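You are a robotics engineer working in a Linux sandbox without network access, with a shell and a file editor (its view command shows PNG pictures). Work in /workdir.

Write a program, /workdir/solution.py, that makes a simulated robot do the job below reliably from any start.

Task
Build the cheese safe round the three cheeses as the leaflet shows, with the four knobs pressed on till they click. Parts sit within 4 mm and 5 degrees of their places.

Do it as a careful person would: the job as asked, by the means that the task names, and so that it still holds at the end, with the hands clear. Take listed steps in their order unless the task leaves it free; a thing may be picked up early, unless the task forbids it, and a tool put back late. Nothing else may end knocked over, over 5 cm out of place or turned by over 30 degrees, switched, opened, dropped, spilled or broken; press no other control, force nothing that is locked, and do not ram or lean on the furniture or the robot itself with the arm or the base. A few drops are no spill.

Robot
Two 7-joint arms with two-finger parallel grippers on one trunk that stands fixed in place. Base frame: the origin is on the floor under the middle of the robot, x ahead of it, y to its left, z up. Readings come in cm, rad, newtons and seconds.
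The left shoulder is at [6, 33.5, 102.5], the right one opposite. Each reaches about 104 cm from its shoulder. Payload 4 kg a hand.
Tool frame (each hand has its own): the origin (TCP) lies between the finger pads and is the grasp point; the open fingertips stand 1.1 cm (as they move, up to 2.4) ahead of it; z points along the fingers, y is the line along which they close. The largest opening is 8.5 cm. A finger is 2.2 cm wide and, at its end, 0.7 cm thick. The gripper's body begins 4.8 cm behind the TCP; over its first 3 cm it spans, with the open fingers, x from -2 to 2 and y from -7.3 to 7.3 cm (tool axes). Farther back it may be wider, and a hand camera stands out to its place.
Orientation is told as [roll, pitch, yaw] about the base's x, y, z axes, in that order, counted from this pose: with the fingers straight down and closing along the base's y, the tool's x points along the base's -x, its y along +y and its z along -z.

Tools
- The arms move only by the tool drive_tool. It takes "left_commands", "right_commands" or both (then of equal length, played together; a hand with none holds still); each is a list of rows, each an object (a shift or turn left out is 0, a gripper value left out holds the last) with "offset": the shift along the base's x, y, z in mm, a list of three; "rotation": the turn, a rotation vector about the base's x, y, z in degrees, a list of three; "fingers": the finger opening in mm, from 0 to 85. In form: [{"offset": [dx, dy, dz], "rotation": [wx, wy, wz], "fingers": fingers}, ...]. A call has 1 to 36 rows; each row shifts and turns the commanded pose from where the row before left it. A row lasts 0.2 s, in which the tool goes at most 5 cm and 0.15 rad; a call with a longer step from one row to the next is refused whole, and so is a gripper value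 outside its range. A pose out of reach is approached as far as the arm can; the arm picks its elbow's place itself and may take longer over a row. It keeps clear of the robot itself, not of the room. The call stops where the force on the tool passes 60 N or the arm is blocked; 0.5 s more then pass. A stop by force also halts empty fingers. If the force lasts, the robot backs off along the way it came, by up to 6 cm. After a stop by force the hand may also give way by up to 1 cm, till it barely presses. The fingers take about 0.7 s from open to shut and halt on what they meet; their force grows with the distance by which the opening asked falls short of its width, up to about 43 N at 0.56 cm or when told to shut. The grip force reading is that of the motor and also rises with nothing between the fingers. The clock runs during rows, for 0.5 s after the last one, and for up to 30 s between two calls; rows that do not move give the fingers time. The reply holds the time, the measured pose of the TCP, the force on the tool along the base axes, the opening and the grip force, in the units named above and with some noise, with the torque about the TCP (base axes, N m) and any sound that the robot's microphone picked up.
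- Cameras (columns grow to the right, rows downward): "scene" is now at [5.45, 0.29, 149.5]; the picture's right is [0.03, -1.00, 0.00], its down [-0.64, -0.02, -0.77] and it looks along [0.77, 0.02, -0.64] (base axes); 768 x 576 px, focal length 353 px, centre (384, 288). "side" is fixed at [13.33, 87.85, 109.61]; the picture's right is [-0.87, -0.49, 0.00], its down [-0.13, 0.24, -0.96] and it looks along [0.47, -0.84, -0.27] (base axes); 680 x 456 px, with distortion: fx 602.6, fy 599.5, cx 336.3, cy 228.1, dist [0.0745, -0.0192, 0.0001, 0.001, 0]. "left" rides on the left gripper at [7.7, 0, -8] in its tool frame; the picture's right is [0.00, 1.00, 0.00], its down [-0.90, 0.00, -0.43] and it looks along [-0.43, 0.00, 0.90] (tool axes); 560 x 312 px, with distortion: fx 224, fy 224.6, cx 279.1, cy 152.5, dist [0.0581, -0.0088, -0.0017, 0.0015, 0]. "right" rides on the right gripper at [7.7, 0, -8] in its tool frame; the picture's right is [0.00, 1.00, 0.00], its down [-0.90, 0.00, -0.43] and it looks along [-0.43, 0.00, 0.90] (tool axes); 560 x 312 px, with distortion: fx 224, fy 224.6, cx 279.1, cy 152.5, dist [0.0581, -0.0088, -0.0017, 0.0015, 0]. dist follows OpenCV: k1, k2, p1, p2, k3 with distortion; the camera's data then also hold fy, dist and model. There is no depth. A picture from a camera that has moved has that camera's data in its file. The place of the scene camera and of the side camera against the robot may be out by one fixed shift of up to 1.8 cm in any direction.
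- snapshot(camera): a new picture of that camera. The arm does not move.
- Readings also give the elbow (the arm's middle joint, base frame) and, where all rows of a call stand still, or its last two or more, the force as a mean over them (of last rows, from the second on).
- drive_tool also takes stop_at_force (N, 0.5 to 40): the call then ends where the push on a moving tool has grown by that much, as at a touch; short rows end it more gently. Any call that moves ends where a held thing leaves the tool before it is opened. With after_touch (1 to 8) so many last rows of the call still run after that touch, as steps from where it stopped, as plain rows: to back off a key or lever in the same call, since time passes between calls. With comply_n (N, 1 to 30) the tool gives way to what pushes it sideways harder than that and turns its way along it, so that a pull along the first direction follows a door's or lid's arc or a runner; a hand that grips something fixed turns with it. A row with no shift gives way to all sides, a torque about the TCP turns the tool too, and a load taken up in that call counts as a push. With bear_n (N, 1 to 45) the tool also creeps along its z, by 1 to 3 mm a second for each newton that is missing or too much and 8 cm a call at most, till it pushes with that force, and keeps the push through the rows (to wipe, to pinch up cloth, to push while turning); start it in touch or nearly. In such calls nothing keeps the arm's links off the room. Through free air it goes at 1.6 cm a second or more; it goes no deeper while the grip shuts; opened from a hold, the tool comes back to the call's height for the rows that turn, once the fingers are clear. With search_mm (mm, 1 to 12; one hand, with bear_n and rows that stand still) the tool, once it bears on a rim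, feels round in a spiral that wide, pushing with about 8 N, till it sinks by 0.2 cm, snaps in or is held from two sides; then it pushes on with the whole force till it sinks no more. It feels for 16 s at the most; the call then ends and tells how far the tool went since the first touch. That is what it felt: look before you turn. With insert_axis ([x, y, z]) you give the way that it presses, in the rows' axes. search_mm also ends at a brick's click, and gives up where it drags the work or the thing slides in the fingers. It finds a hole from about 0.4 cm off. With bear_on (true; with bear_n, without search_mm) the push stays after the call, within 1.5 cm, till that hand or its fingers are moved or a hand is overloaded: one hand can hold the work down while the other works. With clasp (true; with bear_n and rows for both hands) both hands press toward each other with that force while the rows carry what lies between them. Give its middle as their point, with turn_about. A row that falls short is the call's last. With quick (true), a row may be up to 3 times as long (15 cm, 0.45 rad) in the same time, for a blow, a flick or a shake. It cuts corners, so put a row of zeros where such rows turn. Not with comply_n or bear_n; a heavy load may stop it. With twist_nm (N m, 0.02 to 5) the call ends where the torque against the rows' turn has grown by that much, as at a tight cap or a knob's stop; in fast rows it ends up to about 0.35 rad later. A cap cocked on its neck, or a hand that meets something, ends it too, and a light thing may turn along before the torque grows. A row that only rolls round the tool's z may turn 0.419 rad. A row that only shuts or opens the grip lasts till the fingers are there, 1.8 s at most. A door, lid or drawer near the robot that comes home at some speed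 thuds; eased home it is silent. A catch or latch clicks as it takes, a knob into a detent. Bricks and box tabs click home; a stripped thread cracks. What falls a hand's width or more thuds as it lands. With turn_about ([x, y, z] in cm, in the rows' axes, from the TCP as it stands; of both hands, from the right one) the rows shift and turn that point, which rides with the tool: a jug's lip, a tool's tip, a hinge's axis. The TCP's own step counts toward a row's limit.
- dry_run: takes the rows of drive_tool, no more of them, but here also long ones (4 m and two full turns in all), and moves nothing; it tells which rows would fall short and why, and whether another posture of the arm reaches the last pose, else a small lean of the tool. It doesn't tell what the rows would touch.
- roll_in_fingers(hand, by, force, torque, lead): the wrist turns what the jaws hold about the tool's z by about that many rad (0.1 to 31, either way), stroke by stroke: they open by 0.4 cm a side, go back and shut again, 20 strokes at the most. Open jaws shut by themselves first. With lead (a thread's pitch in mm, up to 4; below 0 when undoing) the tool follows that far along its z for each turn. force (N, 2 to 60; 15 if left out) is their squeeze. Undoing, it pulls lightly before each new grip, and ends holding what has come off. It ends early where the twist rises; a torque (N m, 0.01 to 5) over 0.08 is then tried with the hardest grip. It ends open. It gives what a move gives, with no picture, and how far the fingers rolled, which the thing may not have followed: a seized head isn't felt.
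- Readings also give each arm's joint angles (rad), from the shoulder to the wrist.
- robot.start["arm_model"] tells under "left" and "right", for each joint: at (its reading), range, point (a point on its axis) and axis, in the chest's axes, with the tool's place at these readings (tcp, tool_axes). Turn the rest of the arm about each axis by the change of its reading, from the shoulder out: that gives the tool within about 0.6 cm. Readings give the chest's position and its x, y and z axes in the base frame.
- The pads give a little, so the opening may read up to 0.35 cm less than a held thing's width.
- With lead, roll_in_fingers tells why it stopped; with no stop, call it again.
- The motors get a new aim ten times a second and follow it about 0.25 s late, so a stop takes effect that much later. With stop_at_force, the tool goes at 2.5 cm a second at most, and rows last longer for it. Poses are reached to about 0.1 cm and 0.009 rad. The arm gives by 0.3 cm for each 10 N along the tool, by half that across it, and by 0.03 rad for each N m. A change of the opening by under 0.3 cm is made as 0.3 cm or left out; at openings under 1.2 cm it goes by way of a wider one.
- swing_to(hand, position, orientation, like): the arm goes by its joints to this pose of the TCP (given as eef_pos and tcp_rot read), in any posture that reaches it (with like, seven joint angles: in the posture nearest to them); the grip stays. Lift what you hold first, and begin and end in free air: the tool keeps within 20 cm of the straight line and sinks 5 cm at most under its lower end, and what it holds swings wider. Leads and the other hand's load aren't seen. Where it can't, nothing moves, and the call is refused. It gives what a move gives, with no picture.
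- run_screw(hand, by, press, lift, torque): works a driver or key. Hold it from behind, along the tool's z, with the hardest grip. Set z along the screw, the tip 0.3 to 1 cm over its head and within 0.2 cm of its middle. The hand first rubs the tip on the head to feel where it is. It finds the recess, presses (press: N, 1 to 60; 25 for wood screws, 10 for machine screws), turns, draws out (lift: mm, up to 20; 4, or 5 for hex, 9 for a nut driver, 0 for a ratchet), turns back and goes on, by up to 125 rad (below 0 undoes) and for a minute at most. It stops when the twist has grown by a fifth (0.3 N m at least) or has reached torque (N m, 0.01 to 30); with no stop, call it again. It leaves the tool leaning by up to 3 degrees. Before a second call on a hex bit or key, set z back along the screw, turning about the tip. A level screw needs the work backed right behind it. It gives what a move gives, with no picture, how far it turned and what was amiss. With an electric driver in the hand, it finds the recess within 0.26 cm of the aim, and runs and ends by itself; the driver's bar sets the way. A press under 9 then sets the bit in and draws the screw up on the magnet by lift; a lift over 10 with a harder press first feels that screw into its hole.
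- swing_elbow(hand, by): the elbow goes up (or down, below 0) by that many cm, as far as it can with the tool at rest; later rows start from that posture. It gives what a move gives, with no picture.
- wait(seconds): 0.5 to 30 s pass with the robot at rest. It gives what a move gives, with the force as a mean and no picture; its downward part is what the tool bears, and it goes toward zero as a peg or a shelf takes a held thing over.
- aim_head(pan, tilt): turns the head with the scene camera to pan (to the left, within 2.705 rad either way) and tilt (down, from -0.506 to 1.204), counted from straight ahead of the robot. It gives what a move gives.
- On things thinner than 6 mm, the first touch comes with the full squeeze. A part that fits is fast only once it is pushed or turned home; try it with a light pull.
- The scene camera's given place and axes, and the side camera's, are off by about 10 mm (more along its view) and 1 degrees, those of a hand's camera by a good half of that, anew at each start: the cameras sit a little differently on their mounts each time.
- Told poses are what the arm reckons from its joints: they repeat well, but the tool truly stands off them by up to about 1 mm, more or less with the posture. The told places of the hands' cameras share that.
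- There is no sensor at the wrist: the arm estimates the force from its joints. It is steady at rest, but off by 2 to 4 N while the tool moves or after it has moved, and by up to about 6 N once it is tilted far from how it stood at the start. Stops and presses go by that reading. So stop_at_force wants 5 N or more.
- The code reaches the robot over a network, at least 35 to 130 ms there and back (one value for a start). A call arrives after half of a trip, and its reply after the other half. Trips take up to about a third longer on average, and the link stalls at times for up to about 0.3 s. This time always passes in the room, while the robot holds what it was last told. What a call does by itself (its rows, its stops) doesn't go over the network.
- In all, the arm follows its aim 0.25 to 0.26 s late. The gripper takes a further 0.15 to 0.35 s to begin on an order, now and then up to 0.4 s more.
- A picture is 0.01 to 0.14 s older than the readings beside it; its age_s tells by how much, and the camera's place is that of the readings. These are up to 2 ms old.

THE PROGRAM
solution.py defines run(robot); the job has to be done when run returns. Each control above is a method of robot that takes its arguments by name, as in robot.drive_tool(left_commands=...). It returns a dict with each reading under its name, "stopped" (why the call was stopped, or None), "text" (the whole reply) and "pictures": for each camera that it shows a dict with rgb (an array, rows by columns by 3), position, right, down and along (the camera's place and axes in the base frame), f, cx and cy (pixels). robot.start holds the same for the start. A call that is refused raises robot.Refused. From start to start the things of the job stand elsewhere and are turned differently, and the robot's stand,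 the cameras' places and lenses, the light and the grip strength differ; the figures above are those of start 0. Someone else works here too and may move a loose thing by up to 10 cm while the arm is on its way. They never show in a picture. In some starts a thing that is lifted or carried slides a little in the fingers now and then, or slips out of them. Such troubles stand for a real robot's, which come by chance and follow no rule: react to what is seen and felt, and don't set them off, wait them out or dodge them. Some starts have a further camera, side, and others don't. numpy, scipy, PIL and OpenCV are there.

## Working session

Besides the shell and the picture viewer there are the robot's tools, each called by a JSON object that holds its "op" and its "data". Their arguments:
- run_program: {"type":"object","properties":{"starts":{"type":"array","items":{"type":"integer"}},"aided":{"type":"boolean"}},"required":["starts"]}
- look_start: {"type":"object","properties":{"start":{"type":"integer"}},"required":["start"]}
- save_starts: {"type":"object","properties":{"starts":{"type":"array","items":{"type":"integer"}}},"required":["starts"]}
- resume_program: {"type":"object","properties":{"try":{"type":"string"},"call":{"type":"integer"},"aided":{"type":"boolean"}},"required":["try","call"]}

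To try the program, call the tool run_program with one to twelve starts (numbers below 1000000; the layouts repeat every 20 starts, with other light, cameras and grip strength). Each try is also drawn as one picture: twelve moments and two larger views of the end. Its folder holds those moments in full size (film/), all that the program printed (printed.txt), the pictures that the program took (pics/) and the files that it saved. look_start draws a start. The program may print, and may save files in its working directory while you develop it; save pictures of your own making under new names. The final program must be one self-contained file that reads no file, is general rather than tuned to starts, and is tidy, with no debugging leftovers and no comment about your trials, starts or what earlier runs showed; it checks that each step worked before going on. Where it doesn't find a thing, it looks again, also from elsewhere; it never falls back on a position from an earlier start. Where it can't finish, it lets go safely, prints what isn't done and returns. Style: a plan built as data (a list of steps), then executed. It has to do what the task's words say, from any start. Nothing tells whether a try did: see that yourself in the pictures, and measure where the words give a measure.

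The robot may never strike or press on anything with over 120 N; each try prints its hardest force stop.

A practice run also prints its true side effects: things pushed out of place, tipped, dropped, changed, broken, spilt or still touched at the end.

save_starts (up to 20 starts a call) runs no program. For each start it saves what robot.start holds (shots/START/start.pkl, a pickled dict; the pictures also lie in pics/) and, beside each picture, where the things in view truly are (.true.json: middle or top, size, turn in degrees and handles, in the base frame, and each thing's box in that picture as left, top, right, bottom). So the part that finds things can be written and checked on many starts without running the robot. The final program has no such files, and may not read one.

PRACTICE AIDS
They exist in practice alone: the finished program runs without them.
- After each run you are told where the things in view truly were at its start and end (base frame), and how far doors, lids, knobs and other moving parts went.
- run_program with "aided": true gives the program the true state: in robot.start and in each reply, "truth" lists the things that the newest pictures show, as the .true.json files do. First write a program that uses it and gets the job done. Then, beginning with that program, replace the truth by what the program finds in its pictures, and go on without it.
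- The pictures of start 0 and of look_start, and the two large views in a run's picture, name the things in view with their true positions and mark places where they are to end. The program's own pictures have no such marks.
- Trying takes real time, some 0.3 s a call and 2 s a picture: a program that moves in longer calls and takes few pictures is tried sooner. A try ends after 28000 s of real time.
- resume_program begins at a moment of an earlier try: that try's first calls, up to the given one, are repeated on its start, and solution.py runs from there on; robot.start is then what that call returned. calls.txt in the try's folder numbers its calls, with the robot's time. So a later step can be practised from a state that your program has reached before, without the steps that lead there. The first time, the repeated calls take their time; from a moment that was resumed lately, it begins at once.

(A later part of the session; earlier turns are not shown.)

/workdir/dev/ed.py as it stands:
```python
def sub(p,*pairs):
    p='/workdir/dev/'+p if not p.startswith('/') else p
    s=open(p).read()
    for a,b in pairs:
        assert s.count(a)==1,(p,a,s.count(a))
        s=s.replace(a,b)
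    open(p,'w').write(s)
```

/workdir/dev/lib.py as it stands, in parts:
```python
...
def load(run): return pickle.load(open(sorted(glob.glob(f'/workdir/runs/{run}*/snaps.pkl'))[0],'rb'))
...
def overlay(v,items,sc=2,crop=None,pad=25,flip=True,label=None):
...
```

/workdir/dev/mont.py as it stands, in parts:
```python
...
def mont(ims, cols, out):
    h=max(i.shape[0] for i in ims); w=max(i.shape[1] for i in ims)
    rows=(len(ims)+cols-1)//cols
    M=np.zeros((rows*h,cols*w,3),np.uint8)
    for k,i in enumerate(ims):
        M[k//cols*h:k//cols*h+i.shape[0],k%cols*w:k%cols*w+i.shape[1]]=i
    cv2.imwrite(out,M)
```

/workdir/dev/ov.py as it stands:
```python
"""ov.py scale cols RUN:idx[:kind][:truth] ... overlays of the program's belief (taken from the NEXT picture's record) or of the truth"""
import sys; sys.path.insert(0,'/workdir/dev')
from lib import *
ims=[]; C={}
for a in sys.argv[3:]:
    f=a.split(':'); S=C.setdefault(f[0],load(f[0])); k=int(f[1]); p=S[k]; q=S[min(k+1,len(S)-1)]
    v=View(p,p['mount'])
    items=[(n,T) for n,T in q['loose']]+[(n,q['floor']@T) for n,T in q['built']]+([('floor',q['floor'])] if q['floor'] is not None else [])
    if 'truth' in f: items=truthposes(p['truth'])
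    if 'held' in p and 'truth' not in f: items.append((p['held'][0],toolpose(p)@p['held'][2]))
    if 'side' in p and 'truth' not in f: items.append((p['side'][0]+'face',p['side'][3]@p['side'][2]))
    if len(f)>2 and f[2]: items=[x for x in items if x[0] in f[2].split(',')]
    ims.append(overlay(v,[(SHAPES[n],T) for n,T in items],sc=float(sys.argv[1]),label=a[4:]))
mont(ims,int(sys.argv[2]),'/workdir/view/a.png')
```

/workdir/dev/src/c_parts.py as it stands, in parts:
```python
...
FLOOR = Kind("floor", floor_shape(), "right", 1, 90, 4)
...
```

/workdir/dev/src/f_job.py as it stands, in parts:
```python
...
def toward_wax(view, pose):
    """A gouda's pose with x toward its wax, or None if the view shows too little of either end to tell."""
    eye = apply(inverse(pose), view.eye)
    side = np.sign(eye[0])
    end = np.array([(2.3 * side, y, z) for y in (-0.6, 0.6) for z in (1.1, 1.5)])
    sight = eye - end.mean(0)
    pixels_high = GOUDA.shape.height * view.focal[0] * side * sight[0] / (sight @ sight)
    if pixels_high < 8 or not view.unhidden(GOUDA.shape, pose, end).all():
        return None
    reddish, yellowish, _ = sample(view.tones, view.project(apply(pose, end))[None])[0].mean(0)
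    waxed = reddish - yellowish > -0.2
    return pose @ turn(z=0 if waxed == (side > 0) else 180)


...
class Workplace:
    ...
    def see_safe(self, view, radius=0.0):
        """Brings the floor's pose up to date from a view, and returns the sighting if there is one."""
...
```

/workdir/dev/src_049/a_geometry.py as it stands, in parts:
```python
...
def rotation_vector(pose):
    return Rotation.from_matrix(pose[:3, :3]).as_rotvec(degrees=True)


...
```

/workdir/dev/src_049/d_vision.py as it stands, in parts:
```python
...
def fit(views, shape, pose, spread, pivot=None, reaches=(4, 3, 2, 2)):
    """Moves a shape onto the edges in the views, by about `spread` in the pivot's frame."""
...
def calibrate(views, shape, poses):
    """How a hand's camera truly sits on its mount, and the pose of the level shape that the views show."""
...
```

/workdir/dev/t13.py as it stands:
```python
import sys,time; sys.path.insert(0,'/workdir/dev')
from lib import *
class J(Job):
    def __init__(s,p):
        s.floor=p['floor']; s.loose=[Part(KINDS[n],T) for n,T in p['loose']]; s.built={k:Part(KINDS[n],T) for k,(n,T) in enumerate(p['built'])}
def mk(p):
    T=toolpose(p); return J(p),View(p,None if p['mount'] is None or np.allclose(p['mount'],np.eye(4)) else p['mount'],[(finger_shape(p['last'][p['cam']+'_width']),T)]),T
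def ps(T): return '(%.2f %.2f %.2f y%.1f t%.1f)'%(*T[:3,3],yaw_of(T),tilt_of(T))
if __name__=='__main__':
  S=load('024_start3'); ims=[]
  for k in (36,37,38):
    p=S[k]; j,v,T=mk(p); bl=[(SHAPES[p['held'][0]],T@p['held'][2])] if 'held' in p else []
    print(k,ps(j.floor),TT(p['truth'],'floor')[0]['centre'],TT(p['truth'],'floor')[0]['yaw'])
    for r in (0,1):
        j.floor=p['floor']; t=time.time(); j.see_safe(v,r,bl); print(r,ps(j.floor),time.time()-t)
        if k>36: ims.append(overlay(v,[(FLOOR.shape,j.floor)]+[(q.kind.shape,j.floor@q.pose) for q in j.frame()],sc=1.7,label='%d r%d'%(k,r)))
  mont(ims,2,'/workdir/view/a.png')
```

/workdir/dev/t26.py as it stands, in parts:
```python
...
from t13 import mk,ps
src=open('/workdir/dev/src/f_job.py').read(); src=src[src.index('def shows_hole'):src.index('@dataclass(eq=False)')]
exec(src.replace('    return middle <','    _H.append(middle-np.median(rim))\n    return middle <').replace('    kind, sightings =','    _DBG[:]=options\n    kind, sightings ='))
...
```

```bash
cd /workdir/dev
python3 sum.py 049 130 | cut -c1-170; grep -n -A40 "slide in the right" ../runs/049_start122/log.txt | head -64| cut -c1-210
```

```text
## 049_start120 ['elbows 44.21 45.5 calls 906 real 1216'] swings 2 snaps 4
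   bring the floor within reach |  pulled 9.5 (57.40 5.43 74.00 y-14.5 t0.0)
   door |  p97 side [0.16 -0.00 0.35 | 0.0 -1.3 0.0] 0.64 0.63 0.63 0.62 0.62 -> [-0.00 0.00 0.35 | 0.0 -0.0 -0.0]
   back left knob |  p102 near knob [1.53 -0.04 -0.02 | 0.0 0.0 0.0] 0.72 (54.12 -20.47 74.37 y-0.0 t0.0)
   back right knob |  p109 near knob [1.63 -0.04 -0.07 | 0.0 0.0 0.0] 0.72 (53.91 -25.65 74.31 y-0.0 t0.0)
   front left knob |  p115 near knob [1.61 0.00 -0.05 | 0.0 0.0 0.0] 0.74 (53.75 -30.80 74.36 y-0.0 t0.0)
   front left knob |  p120 inspect [0.10 0.02 -0.07 | 0.0 0.0 -0.0] 0.54
   front right knob |  p121 near knob [1.56 -0.06 -0.02 | 0.0 0.0 0.0] 0.76 (53.52 -36.00 74.37 y-0.0 t0.0)
   cheeses -0.06,-0.04,0.0(8) -0.02,-0.10,0.3(1) wax10.0/-0.41 0.13,-0.00,0.3(1) wax10.2/-0.52 snap14.2 snap18.6 snap16.7 snap16.4
## 049_start121 ['elbows 37.9 45.8 calls 890 real 1167'] swings 1 snaps 4
   bring the floor within reach |  pulled 1.0 (52.01 0.81 74.00 y25.2 t0.0)
   left panel |  p69 inspect [-0.03 -0.46 0.04 | 0.0 0.0 0.2] 0.82
   right panel |  #533 t759 r [58.25, -32.74, 87.68] F [0.7, -1.6, -1.3] w 0.0 25.7 stopped in row 4 (right hand): the held thing left the tool; th
   right panel |  TROUBLE Trouble('the right hand lost its part')
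   right panel |  SLIP right panel tool (58.24 -32.74 87.67 y-90.4 t3.2) picked (58.26 -32.64 74.47 y-0.7 t0.5)
   right panel |  TRUTH []
   right panel |  p88 inspect [-0.06 -0.46 0.05 | 0.0 0.0 0.1] 0.82
   back left knob |  p102 near knob [0.64 -0.12 -0.09 | 0.0 0.0 0.0] 0.69 (38.72 -24.70 74.29 y-0.0 t0.0)
   front left knob |  p117 inspect [-0.06 -0.07 -0.01 | 0.0 0.0 -0.0] 0.54
   cheeses 0.03,-0.04,0.0(5) -0.00,-0.06,-0.0(1) wax9.4/0.88 0.01,-0.14,-0.3(2) wax9.6/-0.52 snap14.6 snap14.5 snap14.2 snap15.5
## 049_start122 ['elbows 38.98 49.7 calls 692 real 1203'] swings 3 snaps 0
   bring the floor within reach |  pulled 8.5 (52.27 5.57 74.00 y1.4 t0.0)
   find the posts, panels, door and knobs |  p18 recognise door []
   right panel |  #520 t724 r [69.12, -28.79, 101.02] F [-1.8, 0.0, 0.3] w 0.0 34.4 stopped in row 4 (right hand): the held thing left the tool; th
   right panel |  TROUBLE Trouble('the right hand lost its part')
   right panel |  SLIP right panel tool (69.12 -28.78 101.03 y-90.3 t2.9) picked (69.18 -28.64 74.56 y-0.4 t1.1)
   right panel |  TRUTH []
   right panel |  p81 near panel NONE 0.51 0.46 0.43 0.40 0.37
   right panel |  p83 recognise panel []
   right panel |  p84 recognise door []
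   right panel |  p84 recognise panel []
   right panel |  p86 recognise panel []
   right panel |  p93 recognise panel []
   right panel |  p94 recognise panel []
   right panel |  p96 recognise panel []
   right panel |  p97 recognise panel []
   right panel |  p99 recognise panel []
   right panel |  p100 recognise panel []
   right panel |  p101 recognise panel []
   right panel |  p102 recognise panel []
   right panel |  p103 recognise panel []
   right panel |  p104 recognise panel []
   right panel |  p105 recognise panel []
   right panel |  TROUBLE Trouble('not found: panel')
   right panel |  p107 recognise panel []
   right panel |  p108 recognise door []
   right panel |  p108 recognise panel []
   right panel |  TROUBLE Trouble('there is no way to take the right panel to its place')
   right panel |  TROUBLE Trouble('there is no way to take the right panel to its place')
   right panel |  TROUBLE Trouble('there is no way to take the right panel to its place')
   right panel |  TROUBLE Trouble('there is no way to take the right panel to its place')
   cheeses 0.05,-0.00,-0.0(4) 0.06,-0.07,-0.2(1) wax9.9/-0.51 0.11,0.04,-0.1(1) wax10.0/-0.60
## 049_start123 ['elbows 38.12 40.62 calls 861 real 1121'] swings 2 snaps 4
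   find the posts, panels, door and knobs |  p15 recognise door []
   find the posts, panels, door and knobs |  p16 recognise door []
   front left post |  p31 held [-0.25 0.03 0.40 | -0.2 1.0 0.1] 0.83 0.84
   front left post |  p32 held [-0.27 0.03 0.45 | -0.2 1.1 0.1] 0.81 0.83 2VIEWS
   left panel |  p69 inspect NONE 0.55 0.55 0.55 0.54 0.54
   back panel |  p78 inspect NONE 0.59 0.59 0.57 0.56 0.56
   cheeses -0.02,0.00,0.0(3) -0.09,0.04,1.3(1) wax9.6/0.87 0.06,-0.06,0.3(3) wax9.8/-0.61 snap15.6 snap18.1 snap17.5 snap20.2
## 049_start124 ['elbows 40.52 46.7 calls 849 real 1168'] swings 0 snaps 4
   bring the floor within reach |  pulled 7.5 (59.16 -6.00 74.00 y1.1 t0.0)
   right panel |  p85 inspect [0.02 0.52 0.05 | 0.0 0.0 0.1] 0.92
   back left knob |  p99 near knob [1.28 -0.03 -0.10 | 0.0 0.0 0.0] 0.70 (54.10 -26.63 74.29 y-0.0 t0.0)
   back left knob |  p104 inspect [-0.08 -0.44 -0.01 | 0.0 0.0 -0.0] 0.63
   back right knob |  p105 near knob [1.41 0.11 -0.01 | 0.0 0.0 0.0] 0.88 (52.99 -36.90 74.39 y-0.0 t0.0)
   front left knob |  p111 near knob [1.34 0.02 -0.06 | 0.0 0.0 0.0] 0.70 (53.50 -31.80 74.32 y-0.0 t0.0)
   front right knob |  p117 near knob [1.28 0.02 -0.06 | 0.0 0.0 0.0] 0.73 (52.19 -42.10 74.35 y-0.0 t0.0)
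   cheeses 0.04,-0.03,0.0(5) 0.01,-0.06,0.1(1) wax10.4/-0.49 0.12,-0.01,-0.5(1) wax10.7/-0.60 snap17.6 snap16.6 snap15.1 snap17.2
## 049_start126 ['elbows 34.49 49.1 calls 891 real 1195'] swings 2 snaps 4
   find the posts, panels, door and knobs |  p15 recognise door []
   find the posts, panels, door and knobs |  p16 recognise door []
   back left post |  p21 held [-0.11 -0.04 0.31 | -0.2 0.4 0.0] 0.78 0.79
   back panel |  p72 side [-0.07 -0.01 0.46 | 0.0 0.6 -0.0] 0.80 0.79 0.79 0.78 0.78 -> [-0.00 0.00 0.46 | 0.0 -0.0 -0.0]
   right panel |  p83 safe False (52.81 -7.71 74.00 y7.4 t0.0) 0.54 0.53 0.52 0.51 0.49 []
   right panel |  p83 grooves False [0.02 -0.02 0.04 | 0.2 -0.0 -0.1]
   door |  p98 side [0.15 -0.09 0.48 | -0.0 0.1 0.0] 0.65 0.61 0.61 0.61 0.61 -> [-0.00 0.00 0.48 | 0.0 -0.0 -0.0]
   cheeses 0.06,-0.00,-0.0(9) -0.02,-0.10,0.3(2) wax9.9/1.03 0.13,-0.00,-0.1(1) wax10.1/-0.58 snap18.9 snap17.4 snap18.7 snap19.8
## 049_start127 ['elbows 40.3 50.91 calls 897 real 1240'] swings 2 snaps 4
   find the posts, panels, door and knobs |  p16 recognise door []
   find the posts, panels, door and knobs |  p17 recognise door []
   camembert |  #310 t461 l [44.08, 33.23, 77.55] F [-2.3, 0.8, 0.0] w 5.21 1.5 stopped in row 1 (left hand): the held thing left the tool; the c
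   left panel |  p64 safe False (58.09 -4.83 74.00 y-16.7 t0.0) 0.46 0.46 0.46 0.46 0.45 []
   left panel |  p65 side [-0.59 0.18 0.02 | -0.0 0.7 -0.0] 0.78 0.78 0.78 0.78 0.77 -> [-0.63 0.00 -0.00 | 0.0 0.0 -0.0]
   left panel |  p66 safe False (58.09 -4.83 74.00 y-16.7 t0.0) 0.43 0.43 0.43 0.42 0.42 []
   left panel |  p68 safe False (58.09 -4.83 74.00 y-16.7 t0.0) 0.48 0.47 0.47 0.47 0.47 []
   left panel |  p70 safe False (58.09 -4.83 74.00 y-16.7 t0.0) 0.51 0.50 0.50 0.50 0.50 []
   left panel |  p73 side [0.57 0.30 -0.11 | -0.0 1.2 -0.0] 0.85 0.85 0.85 0.84 0.82 -> [-0.07 0.00 -0.00 | 0.0 0.0 -0.0]
   front left knob |  p122 inspect [-0.28 -0.49 0.00 | 0.0 0.0 0.0] 0.63
   cheeses 0.02,0.06,0.0(8) 0.02,-0.11,-0.2(3) wax9.4/0.91 0.03,0.02,-1.1(2) wax9.6/-0.53 snap16.4 snap18.4 snap14.9 snap16.5
## 049_start128 ['elbows 40.41 45.7 calls 855 real 1159'] swings 3 snaps 4
   bring the floor within reach |  pulled 2.5 (54.05 4.58 74.00 y6.3 t0.0)
   find the posts, panels, door and knobs |  p18 recognise door []
   find the posts, panels, door and knobs |  p19 recognise door []
   back panel |  p75 side [-0.09 0.08 0.38 | -0.0 0.1 -0.0] 0.77 0.77 0.77 0.77 0.76 -> [-0.00 0.00 0.38 | -0.0 0.0 -0.0]
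   cheeses 0.02,0.03,0.0(6) -0.04,-0.03,0.2(1) wax9.6/0.89 0.03,-0.05,-0.1(1) wax9.7/-0.51 snap15.0 snap17.0 snap17.5 snap17.2
## 049_start129 ['elbows 40.12 47.5 calls 902 real 1247'] swings 4 snaps 4
   find the posts, panels, door and knobs |  p16 recognise door []
   find the posts, panels, door and knobs |  p17 recognise door []
   gouda block |  p54 near gouda NONE 0.00 0.00 0.00 0.00 0.00
   gouda block |  p57 recognise roof []
   right panel |  p91 inspect [0.01 -0.48 0.04 | 0.0 0.0 0.0] 0.96
   cheeses 0.02,0.00,-0.0(9) -0.06,0.04,0.2(1) wax10.3/0.97 wax9.9/0.77 0.03,0.03,0.3(3) wax10.5/-0.54 snap16.3 snap17.4 snap15.0 snap17.7
## 049_start130 ['elbows 41.3 45.81 calls 911 real 1179'] swings 3 snaps 4
   find the posts, panels, door and knobs |  p16 recognise door []
   find the posts, panels, door and knobs |  p17 recognise door []
   front right post |  p39 inspect [0.03 -0.01 -0.02 | 0.0 0.0 2.4] 0.76
   right panel |  p85 inspect [0.01 0.83 0.06 | 0.0 0.0 0.1] 0.73
   roof |  p89 held [0.01 -0.04 0.12 | -0.1 -2.3 1.0] 0.92 0.92
   door |  p94 side [-0.31 -0.01 -0.09 | -0.0 -0.4 -0.0] 0.65 0.65 0.65 0.65 0.62 -> [-0.00 0.00 -0.00 | 0.0 -0.0 -0.0]
   door |  p96 side [-0.35 0.06 -0.05 | -0.0 -0.6 -0.0] 0.63 0.62 0.62 0.61 0.61 -> [-0.00 0.00 -0.00 | 0.0 -0.0 -0.0]
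   door |  p96 grooves True [-0.02 0.36 9.20 | 0.1 -0.1 -0.6]
   front right knob |  #822 t1103 r [36.85, -32.97, 89.25] F [-0.3, 1.0, -2.3] w 0.0 19.4 stopped in row 4 (right hand): the held thing left the tool; t
   front right knob |  TROUBLE Trouble('the right hand lost its part')
   front right knob |  SLIP front right knob tool (36.86 -32.96 89.25 y-180.0 t0.2) picked (36.88 -33.01 74.32 y-0.0 t0.0)
   front right knob |  TRUTH []
   front right knob |  p122 SURVEY [('upright', '(36.95 -32.93 74.45 y-0.0 t0.0)')] []
   cheeses -0.02,0.01,0.0(8) -0.14,-0.01,0.4(1) wax10.0/0.93 0.05,0.01,-0.1(1) wax10.2/-0.55 snap16.1 snap16.0 snap16.8 snap16.2
## 049_start131 ['elbows 42.02 44.5 calls 867 real 1171'] swings 5 snaps 4
   find the posts, panels, door and knobs |  p16 recognise door []
   find the posts, panels, door and knobs |  p17 recognise door []
   front right post |  p37 held [-0.02 0.10 1.69 | -0.4 0.0 0.0] 0.61 0.83
   front right post |  p38 held [-0.23 0.11 1.89 | -0.4 1.1 -0.2] 0.61 0.83 2VIEWS
   back panel |  p74 side [-0.15 0.13 0.65 | 0.0 -0.2 -0.0] 0.82 0.80 0.80 0.80 0.79 -> [-0.00 0.00 0.65 | -0.0 0.0 -0.0]
   back panel |  p78 inspect [-0.02 0.48 0.04 | 0.0 0.0 0.3] 0.96
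   right panel |  p86 inspect [-0.01 -0.63 0.06 | 0.0 0.0 0.5] 0.92
   back right knob |  p106 near knob [0.68 0.24 0.05 | 0.0 0.0 0.0] 0.65 (38.48 -22.11 74.38 y-0.0 t0.0)
   front left knob |  p111 near knob [0.65 0.16 0.01 | 0.0 0.0 0.0] 0.68 (39.59 -27.20 74.40 y-0.0 t0.0)
   cheeses -0.07,0.00,0.0(8) -0.02,0.02,0.1(1) wax9.4/0.84 0.10,-0.06,-0.4(1) wax9.5/-0.59 snap14.9 snap16.5 snap17.3 snap14.3
## 049_start132 ['elbows 44.11 42.31 calls 869 real 1186'] swings 3 snaps 4
   find the posts, panels, door and knobs |  p16 recognise door []
   find the posts, panels, door and knobs |  p17 recognise door []
   find the posts, panels, door and knobs |  p17 recognise panel []
   cheeses -0.03,0.01,-0.0(7) -0.03,-0.01,0.3(1) wax9.8/0.92 0.06,-0.00,0.2(3) wax9.9/-0.48 snap13.6 snap16.5 snap16.8 snap17.3
196:== slide in the right panel  (call 505, 799 s real)
197-  choose (69.77 -28.88 74.41 y-0.5 t3.0) pick h89 lean 0 pitch -3 -> h1 cost 3.2 seat
198-  p78 near panel [-0.05 -0.04 0.07 | 0.0 0.0 0.0] 0.87 (69.23 -28.76 74.46 y-0.5 t0.5)
199-    #512 t715 r {'stop_at_force': 12} [69.2, -28.8, 85.3] F [-2.2, 0.4, 1.0] w 1.63 0.1  
200-  p79 twoview [-0.00 0.03 0.10 | 0.6 0.3 0.1] 0.89 (69.18 -28.64 74.56 y-0.4 t1.1) last 0.87
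201-    squeeze #518 0.000 -> w 0.51 F 40.2 [69.16, -28.81, 85.31]
202-    #520 t724 r  [69.12, -28.79, 101.02] F [-1.8, 0.0, 0.3] w 0.0 34.4 stopped in row 4 (right hand): the held thing left the tool; the commanded pose is now the measured one {'stopped in row 4 (right hand)
203-  TROUBLE Trouble('the right hand lost its part')
204-  SLIP right panel tool (69.12 -28.78 101.03 y-90.3 t2.9) picked (69.18 -28.64 74.56 y-0.4 t1.1)
205-  TRUTH []
206:== slide in the right panel  (call 530, 818 s real)
207-  choose (69.18 -28.64 74.56 y-0.4 t1.1) pick h90 lean 0 pitch 0 -> h1 cost 0.2 seat
208-  p81 near panel NONE 0.51 0.46 0.43 0.40 0.37
209-  p82 hints ['knob 52,-39:0.94', 'knob 52,-34:0.78', 'knob 52,-28:0.78', 'panel 58,12:0.74', 'knob 52,-23:0.72', 'panel 106,20:0.70', 'knob 55,5:0.61', 'panel 90,0:0.57', 'panel 64,-27:0.50', 'door 76,-31:0
210-  p83 recognise knob ['49,-31:0.89', '49,-21:0.79', '49,-26:0.78']
211-  p83 recognise door ['73,-29:0.63']
212-  p83 recognise panel []
213-  p84 recognise knob ['49,-36:0.89', '49,-26:0.80']
214-  p84 recognise door []
215-  p84 recognise panel []
216-  p85 recognise knob ['49,-36:0.85', '49,-21:0.80', '49,-31:0.70', '49,-27:0.50']
217-  p85 recognise door ['74,-29:0.93']
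218-  p85 recognise panel ['65,-29:0.61']
219-  p86 recognise panel []
220-  p87 recognise panel ['83,-9:0.67', '82,10:0.63']
221-  p88 recognise panel ['83,-10:0.64']
222-  p89 recognise panel ['83,-11:0.65']
223-  p90 recognise panel ['87,-11:0.70', '99,11:0.60']
224-  p91 recognise panel ['59,4:0.77']
225-  p92 recognise panel ['58,7:0.69']
226-  p93 recognise panel []
227-  p94 recognise panel []
228-  p95 recognise panel ['51,13:0.76']
229-  p96 recognise panel []
230-  p97 recognise panel []
231-  p98 recognise panel ['59,4:0.78', '59,5:0.70']
232-  p99 recognise panel []
233-  p100 recognise panel []
234-  p101 recognise panel []
235-  p102 recognise panel []
236-    #618 t942 r {'hand': 'right', 'by': 3.947931368747618} [61.22, -36.47, 98.79] F [-1.6, -1.0, -1.4] w 1.73 0.2  
237-  p103 recognise panel []
238-  p104 recognise panel []
239-  p105 recognise panel []
240-  TROUBLE Trouble('not found: panel')
241:== slide in the right panel  (call 631, 1093 s real)
242-  p106 hints ['knob 52,-39:0.93', 'knob 52,-34:0.78', 'knob 52,-28:0.77', 'knob 52,-23:0.74', 'panel 58,12:0.70', 'knob 55,5:0.61', 'panel 101,19:0.55', 'panel 109,22:0.54', 'panel 89,1:0.53', 'door 75,-31:
243-  p107 recognise knob ['49,-36:0.89', '49,-31:0.81', '49,-26:0.79', '49,-21:0.75']
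244-  p107 recognise door ['73,-29:0.93']
245-  p107 recognise panel []
246-  p108 recognise knob ['49,-36:0.89', '49,-31:0.86', '49,-26:0.83', '49,-21:0.78']
247-  p108 recognise door []
248-  p108 recognise panel []
249-  p109 recognise door ['73,-29:0.93']
250-  p109 recognise panel ['78,-16:0.69']
251-  p110 recognise panel ['81,-10:0.63', '87,-11:0.61']
252-  p111 recognise panel ['84,-10:0.74', '59,7:0.61', '64,-29:0.66']
253-  p112 recognise panel ['81,3:0.61']
254-  p113 recognise panel ['83,-10:0.65']
255-  p114 recognise panel ['83,-12:0.74', '83,5:0.65']
256-  p115 recognise panel ['98,4:0.80', '87,-11:0.64']
257-  p116 recognise panel ['87,-11:0.67', '93,3:0.65', '60,6:0.62']
258-  stock ['knob(48.86 -36.47 75.47 y-0.0', 'knob(48.93 -31.23 75.47 y-0.0', 'knob(48.98 -26.02 75.49 y-0.0', 'knob(48.98 -20.80 75.48 y-0.0', 'door(74.02 -28.86 87.07 y-0.6', 'panel(87.61 -10.46 83.56 y3.8']
259-  TROUBLE Trouble('there is no way to take the right panel to its place')
```

```bash
cd /workdir/dev; python3 ov.py 1.5 2 049_start122:80:none 049_start122:81:none 049_start122:83:none 049_start122:84:none 049_start122:85:none 049_start122:109:none; grep -h "SLIP" ../runs/0[234]*/log.txt | grep -v knob | awk '{print $2,$3,$4,$5,$6,$7,$8,$9,$10}' | sort | uniq | cut -c1-100
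```

```text
back panel tool (55.78 -29.88 87.77 y-82.9 t0.1) picked
back panel tool (64.33 -29.02 87.86 y-101.0 t5.1) picked
back panel tool (65.01 -30.64 87.97 y-89.9 t15.2) picked
door tool (73.61 -30.20 91.26 y-89.4 t0.2) picked (72.83
right panel tool (58.24 -32.74 87.67 y-90.4 t3.2) picked
right panel tool (58.40 -32.78 87.67 y-90.6 t0.5) picked
right panel tool (69.12 -28.78 101.03 y-90.3 t2.9) picked
right panel tool (69.35 -28.72 87.85 y-90.5 t0.4) picked
right panel tool (69.40 -28.74 87.80 y-90.4 t0.3) picked
roof tool (54.84 34.37 93.16 y-99.7 t0.2) picked (54.82
```

View /workdir/view/a.png

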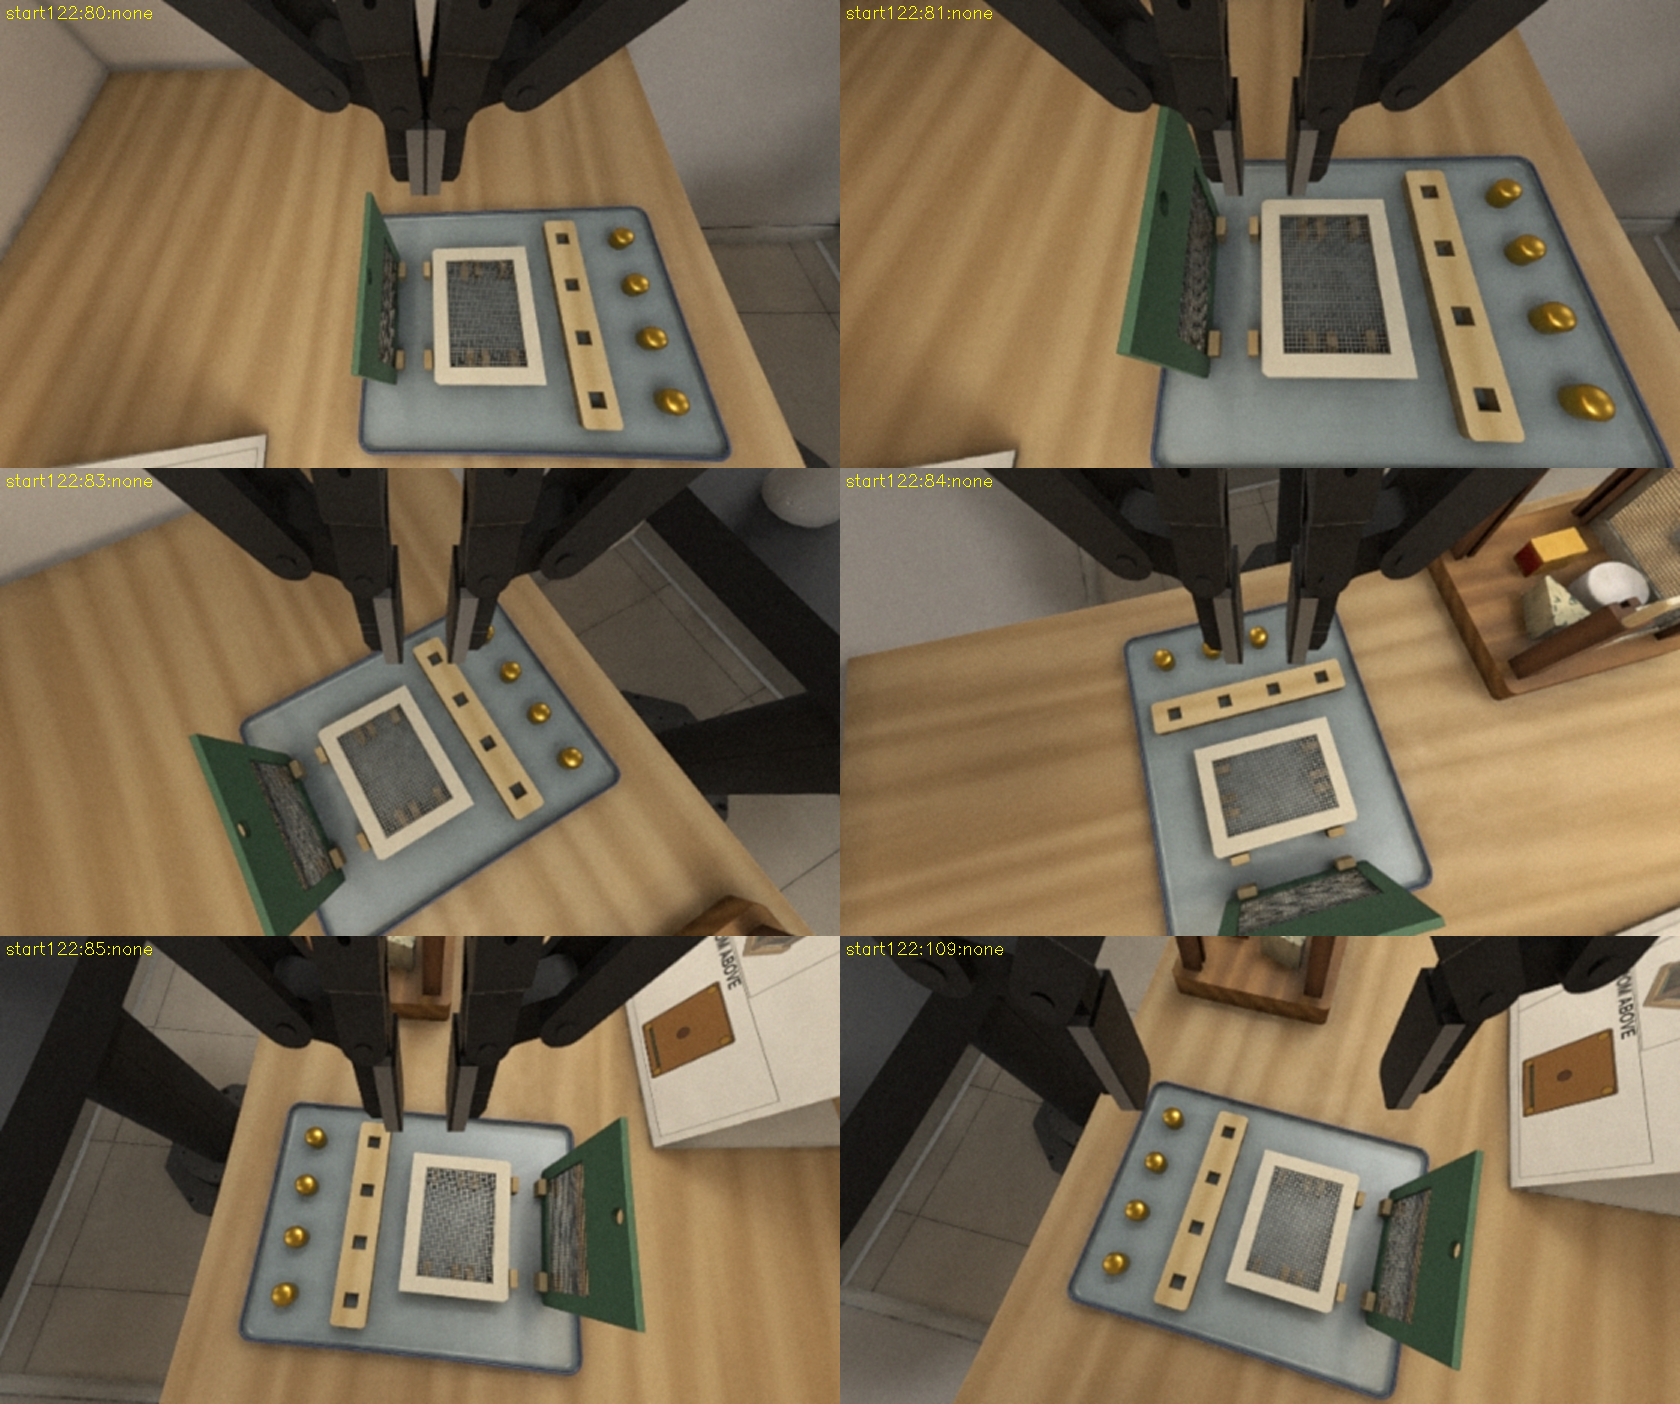

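```bash
cd /workdir/dev; python3 - <<'EOF'
from ed import sub
sub('src/f_job.py',('waxed = reddish - yellowish > -0.2','waxed = reddish - yellowish > 0.1'))
EOF
grep " safe \|^==" ../runs/049_start127/log.txt | sed -n '/gouda/,/back panel/p' | cut -c1-110; python3 ov.py 1.5 2 049_start127:59 049_start127:60 049_start127:61 049_start127:64
```

```text
== set down the gouda block  (call 382, 676 s real)
  p56 safe True (58.69 -5.05 74.00 y-16.6 t0.0) 0.77 0.77 0.77 0.77 0.77 []
  p57 safe True (58.69 -5.12 74.00 y-16.6 t0.0) 0.66 0.66 0.66 0.66 0.66 []
  p58 safe True (58.71 -5.07 74.00 y-16.7 t0.0) 0.74 0.74 0.74 0.74 0.74 []
== check the camembert  (call 433, 714 s real)
  p60 safe True (58.07 -4.87 74.00 y-16.7 t0.0) 0.75 0.75 0.75 0.75 0.75 []
== check the blue cheese wedge  (call 437, 717 s real)
  p61 safe True (58.09 -4.83 74.00 y-16.7 t0.0) 0.74 0.74 0.74 0.74 0.74 []
== slide in the left panel  (call 441, 722 s real)
  p64 safe False (58.09 -4.83 74.00 y-16.7 t0.0) 0.46 0.46 0.46 0.46 0.45 []
  p66 safe False (58.09 -4.83 74.00 y-16.7 t0.0) 0.43 0.43 0.43 0.42 0.42 []
  p68 safe False (58.09 -4.83 74.00 y-16.7 t0.0) 0.48 0.47 0.47 0.47 0.47 []
  p70 safe False (58.09 -4.83 74.00 y-16.7 t0.0) 0.51 0.50 0.50 0.50 0.50 []
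  p72 safe True (58.84 -5.29 74.00 y-17.4 t0.0) 0.56 0.55 0.55 0.55 0.55 []
  p74 safe True (58.69 -4.93 74.00 y-15.2 t0.0) 0.79 0.79 0.79 0.79 0.79 []
  p76 safe True (58.70 -4.90 74.00 y-15.3 t0.0) 0.81 0.81 0.81 0.81 0.81 []
  p78 safe True (58.69 -4.92 74.00 y-15.4 t0.0) 0.78 0.78 0.78 0.78 0.78 []
  p79 safe True (58.68 -4.89 74.00 y-15.2 t0.0) 0.80 0.80 0.80 0.80 0.80 []
== slide in the back panel  (call 512, 823 s real)
```

View /workdir/view/a.png

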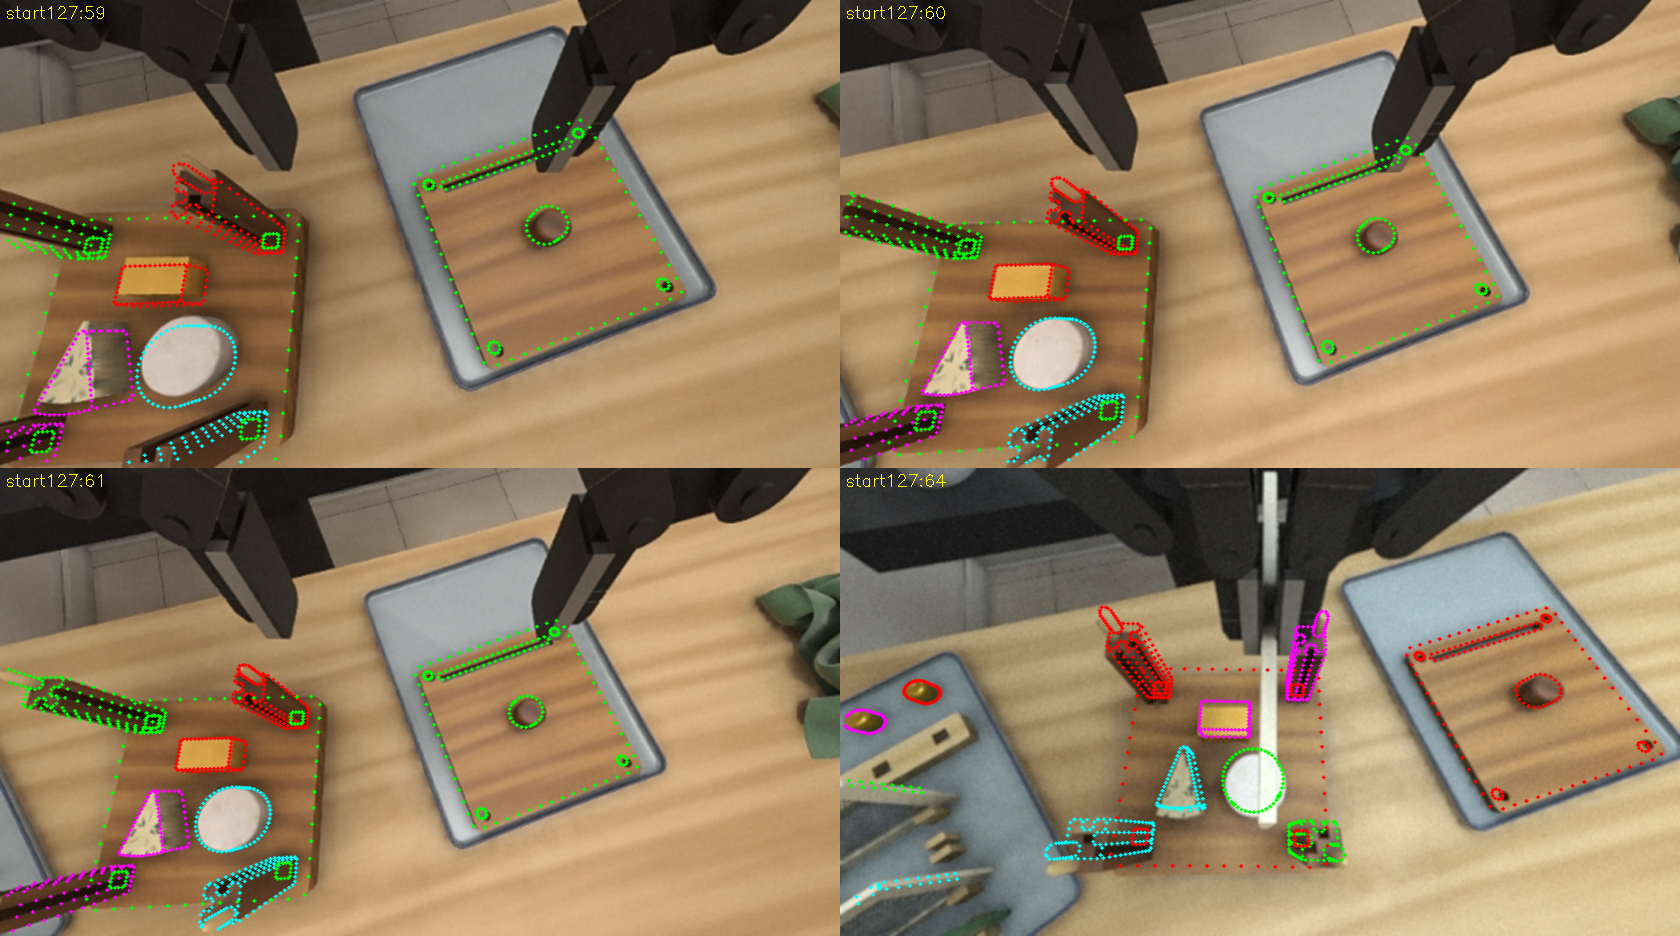

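```bash
cd /workdir/dev; sed -n '/calibrate the left/,/find the posts/p' ../runs/049_start127/log.txt | cut -c1-110; for f in ../runs/04[489]*/log.txt; do python3 - $f <<'EOF'
import sys,re
L=[l for l in open(sys.argv[1]) if l.startswith('  calibrate')]
print(sys.argv[1].split('/')[2][4:],*[re.sub(r' 74.\d\d| t0.0','',l[12:].strip()) for l in L])
EOF
done
```

```text
== calibrate the left camera  (call 12, 10 s real)
  p2 safe True (58.72 -5.25 74.00 y-15.5 t0.0) 0.85 0.85 0.85 0.85 0.85 []
  p3 safe True (58.56 -5.17 74.00 y-15.4 t0.0) 0.92 0.92 0.92 0.92 0.92 []
  p4 safe True (58.17 -5.02 74.00 y-15.4 t0.0) 0.82 0.82 0.82 0.82 0.82 []
  p5 safe True (58.44 -5.21 74.00 y-15.6 t0.0) 0.86 0.86 0.86 0.86 0.86 []
  p6 safe True (58.30 -4.55 74.00 y-15.1 t0.0) 0.86 0.86 0.86 0.86 0.86 []
  p7 safe True (58.59 -4.56 74.00 y-15.4 t0.0) 0.81 0.81 0.81 0.81 0.81 []
  calibrate [-0.23 0.03 -0.62 | 0.4 0.1 1.1] (58.56 -4.93 73.95 y-16.5 t0.0) 0.119
== calibrate the right camera  (call 45, 34 s real)
  p8 safe True (58.95 -4.93 74.00 y-16.0 t0.0) 0.86 0.86 0.86 0.86 0.86 []
  p9 safe True (58.81 -4.61 74.00 y-16.0 t0.0) 0.84 0.84 0.84 0.84 0.84 []
  p10 safe True (58.59 -4.65 74.00 y-16.0 t0.0) 0.83 0.83 0.83 0.83 0.83 []
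  p11 safe True (58.47 -4.61 74.00 y-15.9 t0.0) 0.83 0.83 0.83 0.83 0.83 []
  p12 safe True (58.40 -4.79 74.00 y-16.0 t0.0) 0.89 0.89 0.89 0.89 0.89 []
  p13 safe True (58.38 -5.06 74.00 y-16.0 t0.0) 0.86 0.86 0.86 0.86 0.86 []
  calibrate [0.19 -0.26 0.22 | -0.3 0.3 -0.8] (58.65 -4.91 74.09 y-15.1 t0.0) 0.032
== find the posts, panels, door and knobs  (call 79, 60 s real)
start42 [-0.35 -0.21 -0.29 | -0.2 -0.5 0.1] (52.41 5.30 y1.0) 0.021 [-0.04 -0.19 0.61 | 0.2 0.2 0.3] (52.51 5.39 y0.9) 0.031
start44 [0.43 -0.54 -0.74 | 0.1 0.4 -0.1] (59.47 -6.56 y2.9) 0.021 [0.46 -0.14 -0.68 | -0.6 0.2 0.5] (59.53 -6.38 y2.5) 0.031
start45 [0.01 0.42 -0.07 | -0.2 -0.3 -0.6] (48.55 -0.89 73.96 y-4.5) 0.033 [-0.19 0.14 0.67 | -0.1 -0.4 0.7] (48.44 -1.03 y-4.4) 0.017
start46 [0.03 -0.45 0.62 | -0.2 0.1 0.5] (52.67 -7.84 73.98 y7.6) 0.024 [0.10 -0.53 1.63 | 0.6 0.1 -0.4] (52.84 -7.75 y7.6) 0.021
start47 [0.03 0.49 -1.52 | 0.1 -0.3 -0.1] (58.44 -4.97 y-14.6) 0.014 [0.25 -0.27 0.06 | 0.1 -0.6 0.2] (58.47 -4.97 y-15.0) 0.016
start48 [0.26 -0.01 0.07 | -0.5 0.2 -0.3] (57.38 5.08 y6.0) 0.028 [0.64 -0.02 0.25 | 0.3 0.7 0.6] (57.30 4.91 y5.5) 0.031
start52 [0.50 -0.13 0.16 | -0.2 -0.2 0.6] (54.07 5.59 73.98 y-6.6) 0.024 [0.38 -0.11 0.27 | 0.3 0.6 0.1] (54.11 5.32 y-7.1) 0.025
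start54 [0.04 -0.00 -0.42 | 0.1 0.4 -0.7] (54.24 -5.83 73.97 y11.1) 0.031 [0.16 -0.45 -0.63 | 0.1 0.1 0.4] (54.22 -5.95 y10.7) 0.011
start55 [0.23 0.10 0.31 | -0.1 -0.4 -0.5] (52.75 5.38 73.97 y-12.1) 0.034 [-0.16 0.13 1.08 | 0.2 -0.1 -0.0] (52.90 5.06 y-12.1) 0.014
start56 [0.07 0.03 -0.38 | 0.5 -0.2 -0.1] (54.86 0.92 73.98 y-1.6) 0.025 [0.67 -0.13 -1.26 | -0.3 0.4 0.4] (55.02 1.00 y-2.1) 0.025
start57 [-0.28 -0.40 -0.24 | -0.2 0.2 -0.6] (48.88 -9.23 y-21.8) 0.019 [0.06 -0.09 0.31 | -0.2 0.1 0.2] (48.77 -9.38 y-21.9) 0.023
start59 [-0.16 -0.03 0.11 | -0.1 0.2 -0.1] (57.42 -0.57 y1.2) 0.013 [-0.30 0.06 -0.33 | -0.3 0.2 -0.4] (57.56 -0.32 y1.0) 0.023
start100 [0.77 -0.19 -0.66 | 0.0 0.3 -0.5] (55.23 6.06 73.97 y-13.4) 0.023 [0.16 -0.63 -0.89 | 0.3 -0.2 0.2] (55.29 6.17 y-13.5) 0.036
start105 [-0.55 -0.05 -0.38 | 0.5 -0.2 -0.1] (48.30 -1.08 y-4.1) 0.016 [0.29 0.03 0.46 | 0.9 -0.2 0.4] (48.39 -0.99 y-4.4) 0.034
start116 [0.38 -0.19 0.51 | 0.6 -0.3 -0.0] (56.69 1.04 y-2.5) 0.031 [-1.02 -0.35 -0.24 | 0.0 -0.3 -0.1] (56.48 0.98 y-2.6) 0.024
start117 [-0.19 0.03 1.03 | -0.2 -0.2 -0.1] (48.72 -9.28 y-22.1) 0.035 [0.28 0.45 1.60 | -0.5 0.3 0.3] (48.72 -9.38 y-22.6) 0.043
start120 [-0.14 0.01 0.49 | -1.0 0.2 -0.3] (57.69 5.45 73.99 y-14.2) 0.017 [-0.25 -0.42 0.27 | -0.2 0.3 -0.3] (57.65 5.58 y-14.1) 0.016
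start121 [-0.26 -0.22 -0.83 | 0.5 -0.1 -0.3] (52.44 1.42 y25.2) 0.043 [-0.83 -0.35 -0.83 | -0.1 -0.0 0.1] (52.54 1.63 y25.1) 0.021
start122 [0.30 0.62 0.39 | -0.4 0.2 0.2] (52.59 5.17 y1.2) 0.024 [0.12 -0.02 -0.84 | -0.1 0.3 0.5] (52.46 5.29 y1.0) 0.021
start123 [-0.04 -0.17 -0.42 | 0.2 0.3 -0.4] (52.26 -6.51 y4.9) 0.061 [0.52 -0.21 0.11 | -0.1 0.2 0.1] (52.31 -6.69 y4.1) 0.027
start124 [0.11 -0.44 1.33 | -0.1 -0.0 0.1] (60.07 -6.48 y1.0) 0.030 [0.31 -0.61 -0.61 | -0.1 0.0 0.0] (59.86 -6.33 y1.0) 0.043
start126 [-0.27 -0.39 0.23 | 0.4 -0.3 -0.2] (52.64 -7.86 y7.7) 0.020 [0.09 0.12 0.74 | 0.1 0.3 0.6] (52.73 -7.76 y7.3) 0.031
start127 [-0.23 0.03 -0.62 | 0.4 0.1 1.1] (58.56 -4.93 73.95 y-16.5) 0.119 [0.19 -0.26 0.22 | -0.3 0.3 -0.8] (58.65 -4.91 y-15.1) 0.032
start128 [0.25 -0.47 -0.37 | -0.5 0.4 -0.2] (54.26 4.42 y6.5) 0.034 [-0.03 -0.31 0.16 | -0.3 0.1 -0.1] (54.14 4.59 y6.4) 0.029
start129 [-0.84 -0.23 0.76 | 0.3 0.4 -0.3] (53.85 -4.92 y-1.4) 0.025 [-0.05 -0.49 0.27 | 0.8 0.0 0.1] (53.83 -5.06 y-1.4) 0.013
start130 [0.23 -0.37 0.45 | -0.1 0.6 0.3] (53.80 5.83 y2.0) 0.015 [0.54 -0.16 0.22 | -0.5 0.2 0.0] (53.68 5.70 y1.7) 0.017
start131 [0.20 -0.59 -0.73 | -0.0 0.2 0.0] (53.06 5.27 y8.0) 0.015 [-0.20 -0.34 1.08 | -0.1 0.1 -0.2] (53.31 5.37 y8.7) 0.053
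start132 [0.01 -0.28 -0.06 | -0.6 -0.5 0.1] (53.98 5.29 y-6.7) 0.017 [-0.24 0.14 -0.30 | -0.0 -0.5 0.4] (54.05 5.52 y-7.1) 0.027
```

```bash
cd /workdir/dev; cat > t47.py <<'EOF'
from t13 import *
S=load('049_start127'); V=[];P=[]
for k in range(2,8):
    j,v,T=mk(S[k]); j.rack=None; s=j.see_safe(v,12); f=fit([v],FLOOR.shape,s.pose,[1,1,1,1,1,2]); V.append(v);P.append(f.pose); print(k,ps(s.pose),ps(f.pose),'%.2f'%f.support)
def six(T): return '[%.2f %.2f %.2f | %.1f %.1f %.1f]'%(*T[:3,3],*rotation_vector(T))
m,f,u=calibrate(V,FLOOR.shape,P); print(six(m),ps(f),u)
for d in range(6):
    m,f,u=calibrate(V[:d]+V[d+1:],FLOOR.shape,P[:d]+P[d+1:]); print(d,six(m),ps(f),u)
mont([overlay(v,[(FLOOR.shape,p)],sc=1.5) for v,p in zip(V,P)],2,'/workdir/view/a.png')
EOF
python3 t47.py
```

```text
2 (58.72 -5.25 73.40 y-15.5 t0.0) (58.72 -5.25 73.41 y-15.5 t0.2) 0.85
3 (58.56 -5.17 73.40 y-15.4 t0.0) (58.56 -5.17 73.40 y-15.4 t0.4) 0.93
4 (58.17 -5.02 73.40 y-15.4 t0.0) (58.16 -5.02 73.38 y-15.5 t0.8) 0.89
5 (58.44 -5.21 73.26 y-15.6 t0.0) (58.42 -5.21 73.29 y-15.5 t0.8) 0.91
6 (58.30 -4.55 73.57 y-15.1 t0.0) (58.29 -4.53 73.53 y-15.2 t0.6) 0.91
7 (58.59 -4.56 73.34 y-15.4 t0.0) (58.59 -4.56 73.33 y-15.5 t0.9) 0.85
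[-0.23 0.03 -0.62 | 0.4 0.1 1.1] (58.56 -4.93 73.95 y-16.5 t0.0) 0.11861955566429179
0 [-0.28 0.05 -0.63 | 0.4 0.1 1.1] (58.59 -4.94 73.97 y-16.5 t0.0) 0.10630742784216227
1 [-0.18 0.06 -0.62 | 0.4 -0.1 1.3] (58.56 -4.94 73.94 y-16.7 t0.0) 0.11431146536708488
2 [-0.23 0.02 -0.62 | 0.3 0.1 1.0] (58.56 -4.94 73.96 y-16.4 t0.0) 0.11100694700517919
3 [-0.24 0.04 -0.63 | 0.4 0.2 0.7] (58.57 -4.91 73.96 y-16.0 t0.0) 0.04566768171916113
4 [-0.27 0.02 -0.63 | 0.3 0.2 0.6] (58.55 -4.93 73.96 y-16.0 t0.0) 0.12002380018852168
5 [-0.24 0.02 -0.63 | 0.3 0.0 1.3] (58.53 -4.95 73.97 y-16.7 t0.0) 0.09403122261828276
```

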